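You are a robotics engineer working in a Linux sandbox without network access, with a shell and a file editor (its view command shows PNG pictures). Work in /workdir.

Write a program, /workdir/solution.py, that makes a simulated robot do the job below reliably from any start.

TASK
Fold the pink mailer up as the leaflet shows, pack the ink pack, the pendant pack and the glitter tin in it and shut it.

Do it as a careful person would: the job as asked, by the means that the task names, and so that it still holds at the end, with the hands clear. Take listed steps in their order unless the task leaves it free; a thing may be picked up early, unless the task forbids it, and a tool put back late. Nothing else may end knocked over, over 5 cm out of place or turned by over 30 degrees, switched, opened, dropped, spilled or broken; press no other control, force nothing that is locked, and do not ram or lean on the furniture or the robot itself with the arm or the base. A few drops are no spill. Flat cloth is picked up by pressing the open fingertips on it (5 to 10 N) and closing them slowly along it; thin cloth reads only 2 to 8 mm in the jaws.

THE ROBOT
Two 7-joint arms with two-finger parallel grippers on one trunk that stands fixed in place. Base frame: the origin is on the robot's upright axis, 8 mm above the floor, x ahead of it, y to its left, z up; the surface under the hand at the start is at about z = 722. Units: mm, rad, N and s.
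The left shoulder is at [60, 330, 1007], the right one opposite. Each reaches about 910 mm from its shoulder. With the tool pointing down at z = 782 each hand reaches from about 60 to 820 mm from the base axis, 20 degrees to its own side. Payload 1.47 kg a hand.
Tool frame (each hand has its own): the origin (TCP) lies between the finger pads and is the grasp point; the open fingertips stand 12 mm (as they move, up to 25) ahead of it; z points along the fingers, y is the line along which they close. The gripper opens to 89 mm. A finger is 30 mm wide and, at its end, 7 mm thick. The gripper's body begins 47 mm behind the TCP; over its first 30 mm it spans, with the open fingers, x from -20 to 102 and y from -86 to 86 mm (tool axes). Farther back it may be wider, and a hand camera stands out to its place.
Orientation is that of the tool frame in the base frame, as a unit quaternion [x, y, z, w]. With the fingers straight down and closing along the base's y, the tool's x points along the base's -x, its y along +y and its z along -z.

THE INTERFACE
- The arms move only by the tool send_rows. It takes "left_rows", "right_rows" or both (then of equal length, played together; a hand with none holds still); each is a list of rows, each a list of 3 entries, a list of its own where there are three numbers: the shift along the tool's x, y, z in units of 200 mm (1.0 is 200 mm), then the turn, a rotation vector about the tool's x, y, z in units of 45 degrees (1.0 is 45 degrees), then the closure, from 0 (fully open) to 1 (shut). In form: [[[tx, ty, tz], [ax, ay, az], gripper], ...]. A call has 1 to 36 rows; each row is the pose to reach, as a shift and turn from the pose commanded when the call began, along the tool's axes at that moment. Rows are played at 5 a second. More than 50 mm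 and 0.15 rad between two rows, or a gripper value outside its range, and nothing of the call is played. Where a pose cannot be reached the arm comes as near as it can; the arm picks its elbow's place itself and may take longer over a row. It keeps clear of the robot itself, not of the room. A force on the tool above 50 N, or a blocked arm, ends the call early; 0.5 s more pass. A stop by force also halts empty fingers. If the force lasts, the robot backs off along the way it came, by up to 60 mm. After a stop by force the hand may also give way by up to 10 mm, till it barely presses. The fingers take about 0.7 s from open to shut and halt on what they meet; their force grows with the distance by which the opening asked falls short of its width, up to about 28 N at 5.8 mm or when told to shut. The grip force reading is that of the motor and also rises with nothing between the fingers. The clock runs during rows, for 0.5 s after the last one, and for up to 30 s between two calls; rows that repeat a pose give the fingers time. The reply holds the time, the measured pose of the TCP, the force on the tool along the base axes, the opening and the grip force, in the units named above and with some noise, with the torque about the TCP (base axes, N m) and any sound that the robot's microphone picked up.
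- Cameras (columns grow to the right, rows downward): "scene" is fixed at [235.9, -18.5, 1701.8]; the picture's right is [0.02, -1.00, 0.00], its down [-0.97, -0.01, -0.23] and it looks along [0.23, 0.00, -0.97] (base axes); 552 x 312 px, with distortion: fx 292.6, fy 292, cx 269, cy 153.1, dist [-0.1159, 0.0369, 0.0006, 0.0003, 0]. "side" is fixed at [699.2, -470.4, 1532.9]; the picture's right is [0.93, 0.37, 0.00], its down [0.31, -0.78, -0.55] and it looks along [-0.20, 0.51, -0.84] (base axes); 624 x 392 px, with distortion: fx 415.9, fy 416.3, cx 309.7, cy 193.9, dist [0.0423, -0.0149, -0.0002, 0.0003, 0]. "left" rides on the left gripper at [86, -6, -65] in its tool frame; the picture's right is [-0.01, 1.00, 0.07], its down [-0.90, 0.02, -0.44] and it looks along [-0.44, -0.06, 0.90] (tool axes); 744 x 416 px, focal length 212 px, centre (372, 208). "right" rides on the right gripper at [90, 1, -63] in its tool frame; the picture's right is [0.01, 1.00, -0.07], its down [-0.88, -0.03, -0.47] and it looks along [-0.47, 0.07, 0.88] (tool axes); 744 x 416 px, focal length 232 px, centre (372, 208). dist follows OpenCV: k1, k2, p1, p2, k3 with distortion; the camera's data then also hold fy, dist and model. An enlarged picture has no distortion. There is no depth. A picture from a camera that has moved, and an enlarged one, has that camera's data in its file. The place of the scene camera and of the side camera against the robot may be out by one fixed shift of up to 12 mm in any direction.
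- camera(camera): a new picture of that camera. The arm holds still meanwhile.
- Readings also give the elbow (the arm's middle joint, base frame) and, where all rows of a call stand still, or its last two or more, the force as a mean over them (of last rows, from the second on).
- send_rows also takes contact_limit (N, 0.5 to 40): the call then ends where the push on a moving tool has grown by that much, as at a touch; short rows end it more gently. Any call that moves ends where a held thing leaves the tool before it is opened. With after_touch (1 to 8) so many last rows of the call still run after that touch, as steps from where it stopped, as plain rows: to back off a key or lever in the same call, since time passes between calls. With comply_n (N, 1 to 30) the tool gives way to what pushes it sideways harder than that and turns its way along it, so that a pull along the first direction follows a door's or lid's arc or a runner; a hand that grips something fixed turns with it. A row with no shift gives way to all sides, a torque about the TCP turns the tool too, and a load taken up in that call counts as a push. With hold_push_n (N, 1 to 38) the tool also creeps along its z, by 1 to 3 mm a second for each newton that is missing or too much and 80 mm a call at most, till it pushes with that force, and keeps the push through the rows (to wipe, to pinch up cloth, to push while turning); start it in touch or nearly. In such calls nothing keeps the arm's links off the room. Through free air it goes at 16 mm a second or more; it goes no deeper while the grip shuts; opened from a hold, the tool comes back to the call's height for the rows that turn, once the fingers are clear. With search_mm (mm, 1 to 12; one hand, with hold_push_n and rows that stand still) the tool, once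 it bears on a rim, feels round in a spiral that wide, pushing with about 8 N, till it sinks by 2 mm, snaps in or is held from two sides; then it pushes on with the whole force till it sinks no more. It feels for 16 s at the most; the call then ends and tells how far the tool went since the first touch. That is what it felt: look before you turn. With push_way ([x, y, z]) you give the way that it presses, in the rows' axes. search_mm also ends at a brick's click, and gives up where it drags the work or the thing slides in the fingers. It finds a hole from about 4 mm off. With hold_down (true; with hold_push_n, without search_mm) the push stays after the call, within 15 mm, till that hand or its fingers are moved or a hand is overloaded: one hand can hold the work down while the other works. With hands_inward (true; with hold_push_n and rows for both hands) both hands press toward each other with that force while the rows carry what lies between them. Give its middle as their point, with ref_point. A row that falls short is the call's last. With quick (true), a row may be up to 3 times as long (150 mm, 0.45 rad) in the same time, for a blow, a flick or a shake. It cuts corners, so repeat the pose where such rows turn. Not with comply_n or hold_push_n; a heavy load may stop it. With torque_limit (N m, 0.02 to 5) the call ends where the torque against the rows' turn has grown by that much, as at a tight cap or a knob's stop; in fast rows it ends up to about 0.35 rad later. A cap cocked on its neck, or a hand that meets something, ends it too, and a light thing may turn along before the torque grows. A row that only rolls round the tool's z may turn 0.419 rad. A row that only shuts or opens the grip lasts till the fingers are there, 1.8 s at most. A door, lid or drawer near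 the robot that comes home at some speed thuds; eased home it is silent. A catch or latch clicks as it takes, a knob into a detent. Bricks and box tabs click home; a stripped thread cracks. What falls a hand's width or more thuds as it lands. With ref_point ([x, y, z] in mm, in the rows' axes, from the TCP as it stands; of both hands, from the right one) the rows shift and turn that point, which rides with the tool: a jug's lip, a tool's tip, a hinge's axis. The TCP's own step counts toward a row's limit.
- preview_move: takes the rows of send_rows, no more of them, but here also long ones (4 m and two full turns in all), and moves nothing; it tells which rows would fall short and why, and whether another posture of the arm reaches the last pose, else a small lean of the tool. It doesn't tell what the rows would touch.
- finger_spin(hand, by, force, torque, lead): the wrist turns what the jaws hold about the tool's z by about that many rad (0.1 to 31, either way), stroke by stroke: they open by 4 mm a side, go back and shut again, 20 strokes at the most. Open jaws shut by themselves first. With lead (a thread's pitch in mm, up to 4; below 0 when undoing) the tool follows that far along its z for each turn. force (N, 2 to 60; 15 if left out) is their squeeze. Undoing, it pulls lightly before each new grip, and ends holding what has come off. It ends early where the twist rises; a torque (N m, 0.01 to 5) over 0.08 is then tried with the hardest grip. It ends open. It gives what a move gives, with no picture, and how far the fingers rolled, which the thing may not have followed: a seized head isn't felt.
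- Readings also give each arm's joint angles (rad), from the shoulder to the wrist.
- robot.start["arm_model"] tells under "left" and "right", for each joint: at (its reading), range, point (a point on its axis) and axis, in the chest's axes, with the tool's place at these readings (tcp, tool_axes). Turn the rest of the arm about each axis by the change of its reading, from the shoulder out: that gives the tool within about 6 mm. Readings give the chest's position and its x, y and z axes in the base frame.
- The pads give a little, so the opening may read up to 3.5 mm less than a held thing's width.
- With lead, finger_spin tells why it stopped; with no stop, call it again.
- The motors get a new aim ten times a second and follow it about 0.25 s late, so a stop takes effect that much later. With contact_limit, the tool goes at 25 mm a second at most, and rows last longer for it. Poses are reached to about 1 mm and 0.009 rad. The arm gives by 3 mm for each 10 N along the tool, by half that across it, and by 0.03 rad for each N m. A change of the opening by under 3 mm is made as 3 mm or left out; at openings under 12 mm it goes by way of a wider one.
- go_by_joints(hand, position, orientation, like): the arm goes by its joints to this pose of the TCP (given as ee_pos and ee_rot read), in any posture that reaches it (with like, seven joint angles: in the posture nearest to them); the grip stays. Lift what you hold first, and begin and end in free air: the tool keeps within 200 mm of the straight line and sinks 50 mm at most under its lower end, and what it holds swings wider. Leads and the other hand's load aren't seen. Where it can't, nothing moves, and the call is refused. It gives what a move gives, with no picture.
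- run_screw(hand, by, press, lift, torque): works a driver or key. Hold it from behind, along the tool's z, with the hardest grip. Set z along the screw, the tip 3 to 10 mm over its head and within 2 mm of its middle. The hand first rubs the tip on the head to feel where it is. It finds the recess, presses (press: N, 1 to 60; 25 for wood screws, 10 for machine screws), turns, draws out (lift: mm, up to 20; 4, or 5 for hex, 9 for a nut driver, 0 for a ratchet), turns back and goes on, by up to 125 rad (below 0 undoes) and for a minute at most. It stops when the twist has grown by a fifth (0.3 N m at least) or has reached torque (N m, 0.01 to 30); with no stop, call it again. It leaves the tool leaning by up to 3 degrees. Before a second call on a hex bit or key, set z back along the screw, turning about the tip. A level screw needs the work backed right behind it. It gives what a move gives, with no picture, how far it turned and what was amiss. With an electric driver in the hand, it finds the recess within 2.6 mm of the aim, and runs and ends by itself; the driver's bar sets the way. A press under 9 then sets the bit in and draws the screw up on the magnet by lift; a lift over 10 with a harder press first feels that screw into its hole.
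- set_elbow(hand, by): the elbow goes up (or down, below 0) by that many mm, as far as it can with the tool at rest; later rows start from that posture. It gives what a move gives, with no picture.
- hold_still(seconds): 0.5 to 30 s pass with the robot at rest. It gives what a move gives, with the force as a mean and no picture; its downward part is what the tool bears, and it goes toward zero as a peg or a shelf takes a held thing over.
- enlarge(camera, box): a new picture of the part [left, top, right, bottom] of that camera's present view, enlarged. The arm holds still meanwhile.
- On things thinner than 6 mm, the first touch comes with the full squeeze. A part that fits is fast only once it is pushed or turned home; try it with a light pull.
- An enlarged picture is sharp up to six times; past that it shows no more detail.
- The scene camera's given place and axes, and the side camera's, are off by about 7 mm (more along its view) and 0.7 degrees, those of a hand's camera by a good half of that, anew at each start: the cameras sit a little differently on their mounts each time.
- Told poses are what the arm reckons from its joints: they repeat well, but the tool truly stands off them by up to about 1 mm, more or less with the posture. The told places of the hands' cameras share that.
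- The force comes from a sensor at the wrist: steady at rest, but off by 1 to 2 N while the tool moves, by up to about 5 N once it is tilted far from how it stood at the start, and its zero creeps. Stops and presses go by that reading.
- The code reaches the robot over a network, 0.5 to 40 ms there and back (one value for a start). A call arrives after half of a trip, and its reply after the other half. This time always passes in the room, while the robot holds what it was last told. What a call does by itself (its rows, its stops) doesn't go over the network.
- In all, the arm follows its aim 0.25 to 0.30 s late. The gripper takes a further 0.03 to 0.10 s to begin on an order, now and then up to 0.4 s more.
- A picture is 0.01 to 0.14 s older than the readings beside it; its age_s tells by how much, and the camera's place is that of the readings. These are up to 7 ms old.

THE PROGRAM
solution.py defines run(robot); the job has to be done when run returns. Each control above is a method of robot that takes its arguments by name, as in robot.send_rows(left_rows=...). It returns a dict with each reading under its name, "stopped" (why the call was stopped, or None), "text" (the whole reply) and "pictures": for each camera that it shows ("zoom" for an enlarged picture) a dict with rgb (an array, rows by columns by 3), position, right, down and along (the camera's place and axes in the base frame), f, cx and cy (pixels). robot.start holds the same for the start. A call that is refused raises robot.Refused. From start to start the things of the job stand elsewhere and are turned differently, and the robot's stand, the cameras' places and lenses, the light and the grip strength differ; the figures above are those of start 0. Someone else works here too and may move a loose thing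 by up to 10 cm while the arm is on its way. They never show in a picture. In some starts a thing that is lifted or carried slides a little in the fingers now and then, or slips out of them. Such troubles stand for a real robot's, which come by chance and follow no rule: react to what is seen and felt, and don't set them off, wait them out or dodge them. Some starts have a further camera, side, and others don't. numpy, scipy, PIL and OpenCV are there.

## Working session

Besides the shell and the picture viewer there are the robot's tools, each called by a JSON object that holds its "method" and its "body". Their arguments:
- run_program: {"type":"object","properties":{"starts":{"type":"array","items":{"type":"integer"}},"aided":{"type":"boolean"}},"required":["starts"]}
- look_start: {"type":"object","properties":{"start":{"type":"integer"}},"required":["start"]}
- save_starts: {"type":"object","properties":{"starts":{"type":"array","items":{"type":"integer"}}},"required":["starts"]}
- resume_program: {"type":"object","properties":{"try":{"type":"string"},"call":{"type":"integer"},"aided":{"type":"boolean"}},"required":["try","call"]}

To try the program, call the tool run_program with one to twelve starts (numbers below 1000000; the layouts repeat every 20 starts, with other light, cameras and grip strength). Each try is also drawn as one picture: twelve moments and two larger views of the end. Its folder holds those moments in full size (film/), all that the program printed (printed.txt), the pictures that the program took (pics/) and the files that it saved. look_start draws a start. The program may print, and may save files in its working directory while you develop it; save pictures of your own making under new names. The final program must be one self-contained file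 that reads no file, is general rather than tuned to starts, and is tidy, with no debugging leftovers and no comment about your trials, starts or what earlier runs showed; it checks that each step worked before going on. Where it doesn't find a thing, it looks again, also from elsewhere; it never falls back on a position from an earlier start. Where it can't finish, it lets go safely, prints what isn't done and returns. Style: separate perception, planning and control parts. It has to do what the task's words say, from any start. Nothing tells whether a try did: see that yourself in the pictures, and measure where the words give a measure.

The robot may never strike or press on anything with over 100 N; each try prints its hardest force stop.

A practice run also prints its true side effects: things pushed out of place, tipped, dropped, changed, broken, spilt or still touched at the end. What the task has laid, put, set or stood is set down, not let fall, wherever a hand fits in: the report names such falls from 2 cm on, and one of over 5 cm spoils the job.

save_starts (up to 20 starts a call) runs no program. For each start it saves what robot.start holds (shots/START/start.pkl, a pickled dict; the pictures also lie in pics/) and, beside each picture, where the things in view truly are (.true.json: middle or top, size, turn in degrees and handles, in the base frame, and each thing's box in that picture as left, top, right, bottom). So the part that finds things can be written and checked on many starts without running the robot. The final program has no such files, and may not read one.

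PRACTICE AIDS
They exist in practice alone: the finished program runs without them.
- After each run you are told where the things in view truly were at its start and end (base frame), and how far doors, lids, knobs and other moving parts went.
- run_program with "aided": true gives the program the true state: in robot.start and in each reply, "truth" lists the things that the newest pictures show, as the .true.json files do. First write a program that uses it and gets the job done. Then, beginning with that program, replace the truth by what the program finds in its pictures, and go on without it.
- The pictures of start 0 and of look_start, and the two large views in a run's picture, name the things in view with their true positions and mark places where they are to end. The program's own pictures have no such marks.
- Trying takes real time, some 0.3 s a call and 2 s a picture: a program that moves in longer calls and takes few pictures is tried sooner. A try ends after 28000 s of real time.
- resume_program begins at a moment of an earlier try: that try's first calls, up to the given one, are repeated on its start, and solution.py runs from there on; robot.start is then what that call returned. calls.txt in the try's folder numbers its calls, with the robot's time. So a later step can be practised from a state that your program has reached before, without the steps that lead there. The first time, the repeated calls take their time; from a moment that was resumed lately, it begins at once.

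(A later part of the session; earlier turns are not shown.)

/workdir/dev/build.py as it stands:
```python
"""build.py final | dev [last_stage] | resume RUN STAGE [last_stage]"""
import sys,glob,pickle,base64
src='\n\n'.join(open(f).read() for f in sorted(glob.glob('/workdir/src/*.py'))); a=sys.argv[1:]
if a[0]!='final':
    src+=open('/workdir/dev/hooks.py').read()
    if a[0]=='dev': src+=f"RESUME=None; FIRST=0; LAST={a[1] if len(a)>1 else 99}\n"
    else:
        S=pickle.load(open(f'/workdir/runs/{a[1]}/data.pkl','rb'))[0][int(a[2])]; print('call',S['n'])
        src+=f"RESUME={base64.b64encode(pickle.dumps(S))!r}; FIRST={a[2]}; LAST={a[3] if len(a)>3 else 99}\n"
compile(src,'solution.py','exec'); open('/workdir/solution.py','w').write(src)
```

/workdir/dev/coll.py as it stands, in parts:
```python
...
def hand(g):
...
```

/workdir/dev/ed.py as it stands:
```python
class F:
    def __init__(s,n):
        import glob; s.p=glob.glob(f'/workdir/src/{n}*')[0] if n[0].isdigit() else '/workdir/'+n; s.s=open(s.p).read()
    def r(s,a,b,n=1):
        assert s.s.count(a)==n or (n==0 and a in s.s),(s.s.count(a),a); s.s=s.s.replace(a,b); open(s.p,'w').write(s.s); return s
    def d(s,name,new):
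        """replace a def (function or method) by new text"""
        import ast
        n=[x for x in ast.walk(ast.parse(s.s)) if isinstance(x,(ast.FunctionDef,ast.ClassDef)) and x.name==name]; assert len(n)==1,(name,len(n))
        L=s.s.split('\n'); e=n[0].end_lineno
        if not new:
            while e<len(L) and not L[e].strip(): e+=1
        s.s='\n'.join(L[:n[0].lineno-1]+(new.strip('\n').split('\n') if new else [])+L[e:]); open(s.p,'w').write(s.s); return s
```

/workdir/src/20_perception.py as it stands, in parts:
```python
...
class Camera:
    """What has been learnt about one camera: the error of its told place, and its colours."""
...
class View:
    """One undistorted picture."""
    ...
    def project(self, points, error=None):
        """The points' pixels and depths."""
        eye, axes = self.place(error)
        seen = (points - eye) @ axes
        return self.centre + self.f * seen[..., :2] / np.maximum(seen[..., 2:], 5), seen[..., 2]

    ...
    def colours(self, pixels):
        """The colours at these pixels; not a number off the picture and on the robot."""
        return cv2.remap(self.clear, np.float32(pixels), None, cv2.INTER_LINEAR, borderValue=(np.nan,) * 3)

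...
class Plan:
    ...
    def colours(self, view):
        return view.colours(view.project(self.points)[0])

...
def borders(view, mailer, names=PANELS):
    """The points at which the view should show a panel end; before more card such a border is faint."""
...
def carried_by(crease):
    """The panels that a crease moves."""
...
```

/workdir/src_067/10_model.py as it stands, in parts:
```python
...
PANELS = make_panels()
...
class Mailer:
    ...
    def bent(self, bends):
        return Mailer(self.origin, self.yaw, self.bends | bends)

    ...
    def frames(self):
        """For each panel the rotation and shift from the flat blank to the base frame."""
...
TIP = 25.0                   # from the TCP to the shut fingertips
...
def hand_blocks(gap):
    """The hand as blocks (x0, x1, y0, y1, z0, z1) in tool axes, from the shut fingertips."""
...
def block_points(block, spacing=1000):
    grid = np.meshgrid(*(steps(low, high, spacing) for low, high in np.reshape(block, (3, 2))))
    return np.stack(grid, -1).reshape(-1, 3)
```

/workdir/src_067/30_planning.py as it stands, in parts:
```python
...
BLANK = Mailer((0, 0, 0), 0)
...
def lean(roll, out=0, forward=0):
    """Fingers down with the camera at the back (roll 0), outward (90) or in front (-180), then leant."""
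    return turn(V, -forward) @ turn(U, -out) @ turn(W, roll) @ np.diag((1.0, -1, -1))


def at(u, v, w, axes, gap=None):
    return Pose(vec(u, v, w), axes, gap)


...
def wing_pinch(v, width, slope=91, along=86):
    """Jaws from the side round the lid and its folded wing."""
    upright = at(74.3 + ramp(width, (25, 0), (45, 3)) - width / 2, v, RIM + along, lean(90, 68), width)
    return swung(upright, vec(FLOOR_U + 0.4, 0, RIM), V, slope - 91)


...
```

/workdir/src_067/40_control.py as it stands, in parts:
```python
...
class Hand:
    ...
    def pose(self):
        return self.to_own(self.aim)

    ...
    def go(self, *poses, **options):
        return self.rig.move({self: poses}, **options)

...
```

```bash
cd /workdir; cat src/40_control.py; cat dev/dry.py
```

```text
# ======================================================================== control

class Hand:
    """One arm, commanded in the mailer's frame with v toward its own side."""

    def __init__(self, rig, name):
        self.rig, self.name, self.mirror = rig, name, np.diag((1.0, SIDE[name], 1))
        self.aim = self.measured()

    def reading(self, name):
        return self.rig.readings[f"{self.name}_{name}"]

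    def measured(self):
        axes = Rotation.from_quat(self.reading("ee_rot")).as_matrix()
        gap = float(np.clip(self.reading("finger_gap"), 0, OPEN))
        return Pose(self.reading("ee_pos") + axes[:, 2] * TIP, axes, gap)

    def to_base(self, pose):
        frame = self.rig.frame
        return Pose(frame.world(self.mirror @ pose.tip), frame.axes @ self.mirror @ pose.axes @ self.mirror, pose.gap)

    def to_own(self, pose):
        frame = self.rig.frame
        return Pose(self.mirror @ frame.local(pose.tip), self.mirror @ frame.axes.T @ pose.axes @ self.mirror, pose.gap)

    def locate(self, sighting):
        """A seen thing's place and turn."""
        frame = self.rig.frame
        return (self.mirror @ frame.local(sighting.foot))[:2], (sighting.yaw - frame.yaw) * SIDE[self.name]

    def route(self, poses):
        """The poses in the base frame, each with its gap."""
        route = [self.aim]
        for pose in poses:
            route.append(self.to_base(pose._replace(gap=route[-1].gap) if pose.gap is None else pose))
        return route[1:]

    @property
    def pose(self):
        return self.to_own(self.aim)

    @property
    def reached(self):
        return self.to_own(self.measured())

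    @property
    def force(self):
        return self.mirror @ self.rig.frame.axes.T @ self.reading("wrist_force")

    @property
    def is_holding(self):
        """Whether one of the things keeps the jaws apart."""
        return self.reached.gap > max(30, self.aim.gap + 4)

    @property
    def grips_card(self):
        return self.aim.gap < CARD / 2 < self.reached.gap

    @property
    def shoulder(self):
        start = self.rig.robot.start
        point = np.add(start["chest position"], start["arm_model"][self.name]["point"][0])
        return self.mirror @ self.rig.frame.local(point)

    @property
    def other(self):
        return self.rig.hands[OTHER[self.name]]

    def trust_reading(self, share=1.0):
        """Takes the measured pose as the commanded one, as the robot does after a stop."""
        self.aim = between(self.aim, self.measured()._replace(gap=self.aim.gap), share)

    def go(self, *poses, **options):
        return self.rig.move({self: poses}, **options)

    def carry(self, *poses, **options):
        """Moves gripped card; tells whether it has stayed in the jaws."""
        self.go(*poses, carrier=self, **options)
        return self.grips_card

    def touch(self, pose, force):
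        """Feels its way to the pose; tells whether it met something."""
        return self.go(pose, step=2, contact_limit=force)

    def press(self, force, poses=None):
        """Pushes straight down, and goes on doing so while the other hand works."""
        down = -self.aim.axes[2]
        self.go(*(poses or [self.pose] * 3), hold_push_n=force, hold_down=True, push_way=down.tolist())

    def pin(self, pose, force, brace=0):
        """Presses the card on the table without dragging it sideways."""
        self.go(moved(pose, w=20), moved(pose, w=1))
        self.press(force)
        ease = (self.force - U * brace) / 2
        self.press(force, [moved(self.pose, *ease[:2] * share) for share in (0.5, 1, 1)])

    def rise(self, height):
        self.trust_reading()
        top = moved(self.pose, w=height)
        self.go(moved(self.pose, w=22), step=8)
        self.trust_reading()
        self.go(top)

    def set_down(self):
        """Lowers a held thing till it stands, and eases the jaws off it."""
        self.touch(moved(self.pose, w=2 - self.pose.tip[2]), 3)
        self.go(*[moved(self.pose, gap=self.reached.gap + 6)] * 2)

    def about_trunk(self, pose):
        """A pose that is given in the base frame, with y toward the hand's own side."""
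        return self.to_own(Pose(self.mirror @ pose.tip, self.mirror @ pose.axes @ self.mirror, pose.gap))

    def take_posture(self, pose):
        """Goes near the pose by the joints, in the posture for which all moves are planned, if the arm can."""
        for shift in (0, 40, -40):
            goal = self.to_base(moved(pose, u=shift, w=abs(shift)))
            with suppress(self.rig.robot.Refused):
                self.rig.readings = self.rig.robot.go_by_joints(
                    hand=self.name, position=(goal.tip - goal.axes[:, 2] * TIP).tolist(),
                    orientation=Rotation.from_matrix(goal.axes).as_quat().tolist(), like=POSTURE)
                self.trust_reading()
                return
        self.go(pose, remedies=0)

    def make_room(self, attempt, joint_at_end):
        """Changes the arms' postures after a pose was out of reach, in another way at each attempt."""
        here = self.pose
        if attempt == 0 and joint_at_end and is_free_above(here, BLANK.bent(self.rig.frame.bends), self.mirror):
            self.take_posture(self.about_trunk(STRAIGHT_WRIST))
            self.go(moved(resting(0), w=120), moved(here, w=OVER_LID - here.tip[2]), here, remedies=0)
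        else:
            hand, shift = ((self, 250), (self.other, 250), (self, -90), (self, 250))[attempt]
            with suppress(self.rig.robot.Refused):
                self.rig.readings = self.rig.robot.set_elbow(hand=hand.name, by=shift)

    def unwind(self):
        """Turns a wrist back that has flipped over, since that shortens the arm's reach."""
        if self.reading("joint angles")[5] < 0:
            self.go(moved(self.pose, w=120), self.about_trunk(STRAIGHT_WRIST))
            self.take_posture(self.pose)
            self.go(moved(resting(0), w=120))

    def back_off(self, gap, distance):
        self.go(*[moved(self.pose, gap=gap)] * 2)
        self.go(moved(self.pose, back=distance), step=15)

    def withdraw(self):
        """Lets go of whatever is held and backs away."""
        self.trust_reading()
        if self.is_holding:
            self.set_down()
        self.back_off(min(OPEN, self.reached.gap + 12), 110)


def between(first, last, share):
    twist = Rotation.from_matrix(first.axes.T @ last.axes).as_rotvec()
    return Pose(first.tip + (last.tip - first.tip) * share,
                first.axes @ Rotation.from_rotvec(twist * share).as_matrix(),
                first.gap + (last.gap - first.gap) * share)


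def change(first, last):
    """The TCP's shift and turn from one pose to another, in the first one's axes."""
    shift = last.tip - first.tip - (last.axes[:, 2] - first.axes[:, 2]) * TIP
    return first.axes.T @ shift, Rotation.from_matrix(first.axes.T @ last.axes).as_rotvec(degrees=True)


def spaced(firsts, goals, step, swing):
    """Rows that lead hands from their first poses through the goals, within these limits a row."""
    rows = []
    for lasts in goals:
        legs = list(zip(firsts, lasts))
        count = max(int(np.max(np.linalg.norm(change(*leg), axis=1) / (step, swing))) + 1 for leg in legs)
        rows += [[between(*leg, (i + 1) / count) for leg in legs] for i in range(count)]
        firsts = lasts
    return rows


def as_row(origin, pose):
    shift, twist = change(origin, pose)
    return [(shift / 200).tolist(), (twist / 45).tolist(), float(np.clip(1 - pose.gap / OPEN, 0, 1))]


class Rig:
    """Both arms."""
    ROWS = 36

    def __init__(self, robot):
        self.robot, self.readings, self.frame = robot, robot.start, BLANK
        self.hands = {name: Hand(self, name) for name in HANDS}
        self.clicks = 0

    def bodies(self):
        """The hands as convex bodies in the base frame."""
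        poses = [hand.measured() for hand in self.hands.values()]
        return [block_points(block) @ pose.axes.T + pose.tip for pose in poses for block in hand_blocks(pose.gap)]

    def move(self, paths, step=40, swing=8, remedies=4, carrier=None, **options):
        """Leads hands through equally many poses each; tells whether a touch or a slip ended that early."""
        hands, remedies, jolted = list(paths), list(range(remedies)), False
        rows = list(zip(*(hand.route(poses) for hand, poses in paths.items())))
        while rows:
            rows, stopped_before = spaced([hand.aim for hand in hands], rows, step, swing), self.readings["stopped"]
            played, stop, short = self.play(hands, rows[:self.ROWS], options)
            if carrier and not carrier.grips_card:
                return True
            if "held thing left" in stop:      # springy card does that; the steps check their grips
                played -= not stopped_before
            elif stop and "contact_limit" in options:
                return True
            elif stop and not jolted:          # card that snaps past an edge jolts the hand once
                played, step, swing, jolted = played - 1, min(step, 2), 1, True
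            elif stop or (short and not remedies):
                raise Trouble(stop or short[0])
            elif short:
                self.hands[short[1]].make_room(remedies.pop(0), "at its end" in short[0])
                played -= 1
            rows = rows[played:]
        return False

    def play(self, hands, rows, options):
        """Sends one call; tells in which row it ended, what stopped it and which hand fell short."""
        gaps = [hand.aim.gap for hand in hands]
        reply = self.readings = self.robot.send_rows(**options, **{
            f"{hand.name}_rows": [as_row(hand.aim, row[i]) for row in rows] for i, hand in enumerate(hands)})
        self.clicks += reply["text"].partition("heard")[2].count("click")
        stop = reply["stopped"] or ""
        short = re.search(r"(left|right) hand out of reach.*", reply["text"])
        row = re.search(r"row (\d+)", stop or (short[0] if short else ""))
        played = min(int(row[1]), len(rows)) if row else len(rows)
        for hand, poses, gap in zip(hands, zip(*rows[:played]), gaps):
            hand.aim = poses[-1]
            if "hold_push_n" in options or max(pose.gap for pose in poses) > gap + 1:
                hand.trust_reading()
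            elif np.linalg.norm(hand.force) < 3:
                hand.trust_reading(0.5)
        for hand in self.hands.values():
            if stop or (short and short[1] == hand.name):
                hand.trust_reading()
        return played, stop, short
"""Kinematic dry run of the job: catches code errors, hand-hand/table/panel contacts of the non-finger parts and joint limits."""
from lib import *
import lib,coll,kin,inspect
class Fake:
    class Refused(Exception): pass
    def __init__(s,st):
        s.start=st; s.r={k:v for k,v in st.items()}; s.t=0; s.n=0; s.rows=[]
    def go_by_joints(s,hand,position,orientation,**k): s.r=dict(s.r,**{hand+'_ee_pos':position,hand+'_ee_rot':orientation}); return s.r
    def hold_still(s,**k): pass
    def send_rows(s,left_rows=None,right_rows=None,**k):
        s.n+=1; base={h:(vec(*s.r[h+'_ee_pos']),Rotation.from_quat(s.r[h+'_ee_rot']).as_matrix()) for h in HANDS}; s.t+=.5+.2*len(left_rows or right_rows)
        fr=[f for f in inspect.stack(0) if f.filename.endswith('50_job.py') and f.function!='both'][0]; s.r=dict(s.r,stopped=None,text='')
        for i in range(len(left_rows or right_rows)):
            for h,rows in(('left',left_rows),('right',right_rows)):
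                if rows:
                    p,R=base[h]; p1=p+R@rows[i][0]*200; R1=Rotation.from_matrix(R)*Rotation.from_rotvec(vec(*rows[i][1])*45,degrees=True)
                    assert np.linalg.norm(p1-s.r[h+'_ee_pos'])<50 and (Rotation.from_quat(s.r[h+'_ee_rot']).inv()*R1).magnitude()<.15
                    s.r[h+'_ee_pos'],s.r[h+'_ee_rot'],s.r[h+'_finger_gap']=p1,R1.as_quat(),max(89*(1-rows[i][2]),s.thick or {'grip_side_wall':9,'pinch_side_wall':9,'attempt':3,'slide_mailer':3,'face_robot':3}.get(fr.function,0))
                    s.job.rig.readings=s.r; s.rows.append((f'{fr.function}:{fr.lineno}',h,{n:x.measured() for n,x in s.job.rig.hands.items()},s.job.mailer))
                    if 'contact_limit' in k and s.job.rig.hands[h].reached.tip[2]<=3: s.r['stopped']=f'row {i+1}'; return s.r
        return s.r
REAL=lib.learn_colours
def dry(i):
    custom=None; SV=type('V',(),dict(clutter=lambda s,p:0))()
    if isinstance(i,str) and ',' in i: custom=vec(*map(float,i.split(','))); i=3
    i=int(i); _,st,O,yaw=LAY[i]; M0=Mailer(O,yaw)
    if custom is not None: O,yaw=vec(*custom[:2],O[2]),custom[2]
    f=Fake(st); f.thick=0; job=f.job=Job(f); M=Mailer(O,yaw)
    T={t['name']:t for g in glob.glob(f'/workdir/shots/{i}/pics/*.true.json') for t in json.load(open(g))['things']}
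    if custom is None: vs=shot(i)[1]; REAL(vs,M); SV=vs[0]
    for t in THINGS: T[t.name]['centre']=M.world(M0.local(vec(*T[t.name]['centre'])))
    job.view=lambda *a:SV; lib.sweep_for_mailer=lambda *a:(1,M); lib.learn_colours=lambda *a:0; lib.calibrate=lambda *a:M; lib.confidence=lambda *a:1
    lib.spot_thing=lambda v,t,mid,reach,*a:Sighting(1,mid if reach==40 else vec(*T[t.name]['centre'][:2],O[2]),T[t.name]['yaw'])
    def look(e=None,*a,**k): job.rig.frame=job.mailer.bent(e or {}); return job.mailer.bends
    job.look=look; pk=job.pack
    def pack(t,*a): f.thick=t.width; pk(t,*a); f.thick=0; T[t.name]['centre']=O
    job.pack=pack; job.is_packed=lambda *a:True
    for k,(n,fn) in enumerate(job.stages()): fn()
    return f
LAY=list(kin.layouts())
if sys.argv[1]=='c':
    f=dry(int(sys.argv[2])); print(f.n,'calls',f.t,'s',f.job.first.name); out={}
    for w,h,P,m in f.rows:
        wp=lambda p:(m.local(p.tip),m.axes.T@p.axes,1-p.gap/89)
        ang={''.join(x[0] for x in k.replace('outer','o w').replace('ledge','w t').replace('inner','i w').replace('wing','l w').split()).upper():v for k,v in m.bends.items() if ' ' in k}|dict(FW=m.bends['front'],BW=m.bends['back'],L=m.bends['lid'],TF=m.bends['flap'])
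        far=np.linalg.norm(P['left'].tip-P['right'].tip)>260
        for k,d in coll.near(wp(P[h]),ang,4,None if far else wp(P[OTHER[h]])).items():
            if not k.startswith(('tip','fing')) or 'other' in k: out.setdefault((w,h[0]),set()).add(k.replace('+','').replace('-',''))
    for k,v in out.items(): print(*k,*sorted(v))
elif sys.argv[1]=='p':
    out={}
    for i in map(int,sys.argv[2:]):
        f=dry(i)
        for w,h,P,m in f.rows:
            p=P[h]; S=vec(60,330*SIDE[h],1007); c=p.tip-272*p.axes[:,2]; d=np.linalg.norm(c-S)
            pts=np.vstack([block_points(b) for b in hand_blocks(p.gap)[:6]])@p.axes.T+p.tip; low=pts[pts[:,2]<1060]
            b=np.linalg.norm((low-S)[:,:2],axis=1).min() if len(low) else 999
            e=p.axes.T@(S+vec(-30,50*SIDE[h],285)-c); q7=abs(np.degrees(np.arctan2(e[1],e[0])))
            tag=f"{i}{'F' if h==f.job.first.name else 'S'}"
            for k,v,lim in(('d',d,235),('b',b,160),('q',q7,22)):
                if v<lim: o=out.setdefault(w,{}); o[k,tag]=min(o.get((k,tag),999),v)
    for w,o in sorted(out.items(),key=lambda e:int(e[0].split(':')[1])): print(w,*[f'{k}{v:.0f}@{t}' for (k,t),v in sorted(o.items())])
elif sys.argv[1]=='a':
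    from multiprocessing import Pool
    unit=lambda v:v/np.linalg.norm(v,axis=-1,keepdims=True); dot=lambda a,b:(a*b).sum(-1,keepdims=True)
    def arm(h,tips,R,sw):
        S=vec(60,330*SIDE[h],1007); z=R[:,:,2]; J=tips-272*z; Wc=J-76*unit((J-S)-dot(J-S,z)*z)
        for _ in range(8):
            d=np.linalg.norm(Wc-S,axis=1,keepdims=True); n=(Wc-S)/d; dd=d.clip(60,648.9); a=(298**2-351.5**2+dd**2)/(2*dd); up=unit(W-n*n[:,2:]); o=np.cross(up,n)*SIDE[h]
            e=up*cos(sw)+o*sin(sw); E=S+n*a+e*np.sqrt((298**2-a**2).clip(0)); g=unit(Wc-E); k=unit(e-dot(e,g)*g); f=g*cos(12.7)-k*sin(12.7); x=unit(f-dot(f,z)*z); Wc=.5*Wc+.5*(J-76*x)
        q7=np.degrees(np.arctan2(dot(-x,R[:,:,1]),dot(-x,R[:,:,0])))[:,0]
        return dict(up=(S+0*E,E),fore=(Wc-343*f,Wc),l6=(Wc,J),l7=(J-z*40,tips-z*175),grip=(tips-z*175,tips-z*85),cam=(tips+R@(60,0,-115),tips+R@(100,0,-105))),d[:,0],abs(q7)
    def one(i):
        f=dry(i); out={}; t=np.linspace(0,1,12)[None,:,None]; hs=np.array([r[1] for r in f.rows])
        def note(k,vals,bad,lo=True):
            for j in np.flatnonzero(bad):
                key=(f.rows[j][0],k,f"{i}{'F' if hs[j]==f.job.first.name else 'S'}"); out[key]=(min if lo else max)(out.get(key,vals[j]),vals[j])
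        for sw,lim in((0,95),(-30,65)):
            A={h:arm(h,np.array([r[2][h].tip for r in f.rows]),np.array([r[2][h].axes for r in f.rows]),sw) for h in HANDS}
            pts=[np.concatenate([a[:,None]+t*(b-a)[:,None] for a,b in A[h][0].values()],1).astype(np.float32) for h in HANDS]
            dm=np.array([np.linalg.norm(a[:,None]-b,axis=-1).min() for a,b in zip(*pts)]); note('A' if sw==0 else 'a',dm,dm<lim)
            if sw==0:
                for h in HANDS: note('far',A[h][1],(hs==h)&(A[h][1]>635),False); note('near',A[h][1],(hs==h)&(A[h][1]<175)); note('q',A[h][2],(hs==h)&(A[h][2]<5))
        return out
    L=[x for a in sys.argv[2:] for x in (map(str,range(20)) if a=='all' else [a])]; res={}
    for o in Pool(4).map(one,L):
        for (w,k,t),v in o.items(): res.setdefault(w,{}).setdefault(k,[]).append((v*(-1 if k=='far' else 1),t))
    for w,o in sorted(res.items(),key=lambda e:int(e[0].split(':')[1])): print(w,*[k+' '+' '.join(f'{abs(v):.0f}@{t}' for v,t in sorted(vs)[:3])+(f' +{len(vs)-3}' if len(vs)>3 else '')+';' for k,vs in o.items()])
```

```bash
cd /workdir; cat > /tmp/a.py <<'E'
exec(open('/workdir/dev/lib.py').read())
B=dict.fromkeys(set(PANELS)-{"floor",*carried_by("lid")},89.5)|{'flap':65}
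def cam(pose):
    tcp=pose.tip-pose.axes[:,2]*TIP; A=pose.axes
    pic=dict(rgb=np.zeros((416,744,3)),position=tcp+A@(88,0,-64),right=A@(0,1,0),down=A@(-.89,0,-.456),along=A@(-.456,0,.89),f=235,cx=372,cy=208)
    return View(Camera('left'),pic,[block_points(b)@A.T+pose.tip for b in hand_blocks(pose.gap)])
def info(pose,true,alt,k='left wing'):
    v=cam(pose); m=BLANK.bent(B|{k:true}); b=borders(v,m,[k])
    if not len(b.pixel): return 0,0
    ok=~np.isnan(v.colours(b.pixel[:,None]+np.arange(-8,9)[:,None]*b.normal[:,None])).any((1,2))
    ax,sh=m.bent({k:alt}).frames()[k]; d=((v.project(b.point@ax.T+sh)[0]-b.pixel)*b.normal).sum(1)/b.scale
    w=(1-np.exp(-d**2/18)); return round(w[ok].sum(),1),round(w[ok&~b.faint].sum(),1)
for roll in (90,60,45):
  for u in (-40,-80,-120):
    print(roll,u,[(v,w,*map(float,info(at(u,v,w,lean(roll,20),55),98,76))) for v in (190,150,120) for w in (150,190)])
E
python3 /tmp/a.py
```

```text
90 -40 [(190, 150, 0.5, 0.0), (190, 190, 1.3, 0.0), (150, 150, 1.2, 0.0), (150, 190, 5.1, 0.0), (120, 150, 2.5, 0.0), (120, 190, 9.8, 3.7)]
90 -80 [(190, 150, 2.9, 0.0), (190, 190, 6.1, 0.1), (150, 150, 10.3, 0.2), (150, 190, 16.1, 1.0), (120, 150, 17.4, 9.9), (120, 190, 17.0, 11.9)]
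90 -120 [(190, 150, 10.1, 0.2), (190, 190, 17.4, 0.2), (150, 150, 18.3, 7.2), (150, 190, 18.4, 12.8), (120, 150, 18.1, 12.9), (120, 190, 18.8, 13.0)]
60 -40 [(190, 150, 6.9, 3.3), (190, 190, 13.2, 4.2), (150, 150, 11.3, 4.4), (150, 190, 15.8, 2.8), (120, 150, 13.9, 4.2), (120, 190, 18.0, 5.5)]
60 -80 [(190, 150, 12.1, 2.0), (190, 190, 13.7, 1.0), (150, 150, 12.8, 0.0), (150, 190, 14.9, 5.4), (120, 150, 12.3, 2.9), (120, 190, 16.0, 5.8)]
60 -120 [(190, 150, 14.7, 0.0), (190, 190, 15.5, 0.7), (150, 150, 13.4, 8.1), (150, 190, 15.6, 9.9), (120, 150, 12.6, 7.1), (120, 190, 15.5, 11.1)]
45 -40 [(190, 150, 8.1, 2.3), (190, 190, 12.5, 3.7), (150, 150, 10.2, 2.3), (150, 190, 13.9, 5.3), (120, 150, 11.8, 2.8), (120, 190, 14.7, 5.7)]
45 -80 [(190, 150, 10.9, 5.5), (190, 190, 15.7, 3.5), (150, 150, 11.7, 3.9), (150, 190, 18.1, 5.6), (120, 150, 12.9, 2.9), (120, 190, 19.9, 5.8)]
45 -120 [(190, 150, 13.5, 0.0), (190, 190, 13.8, 4.6), (150, 150, 11.4, 7.1), (150, 190, 13.6, 8.1), (120, 150, 10.3, 6.0), (120, 190, 12.1, 10.0)]
```

```bash
cd /workdir; python3 - <<'E'
exec(open('dev/ed.py').read())
F('50').r('''        hand.go(wing_pinch(165, 55, along=70), at(-40, 190, 150, lean(90, 20)))
        return''','''        hand.go(wing_pinch(165, 55, along=70), at(-40, 190, 150, lean(90, 20)), BEFORE_WING)
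        return''')
F('30').r('''def over_lid(''','''BEFORE_WING = at(-105, 140, 175, lean(90, 20))      # from the side, a wing's bend would hardly show


def over_lid(''')
E
cd dev; python3 dry.py c 3 | grep -n "calls\|wing\|attempt"; python3 dry.py a all | grep "square_wing\|attempt"; cd ..; python3 dev/build.py dev
```

```text
1:252 calls 508.2 s left
2:attempt:175 r knuck:FW
3:attempt:218 r body:TF knuck:TF
4:attempt:205 l body:LLW knuck:BW knuck:L
5:attempt:232 l knuck:LLW
20:sweep_wing:510 r knuck:RLW
21:pinch_wing:525 r body:RLW knuck:RLW
22:pinch_wing:526 r body:RLW knuck:RLW
23:square_wing:518 r body:RLW knuck:RLW
24:square_wing:519 r knuck:RLW
26:sweep_wing:510 l knuck:LLW
27:pinch_wing:525 l knuck:LLW
28:pinch_wing:526 l knuck:LLW
```

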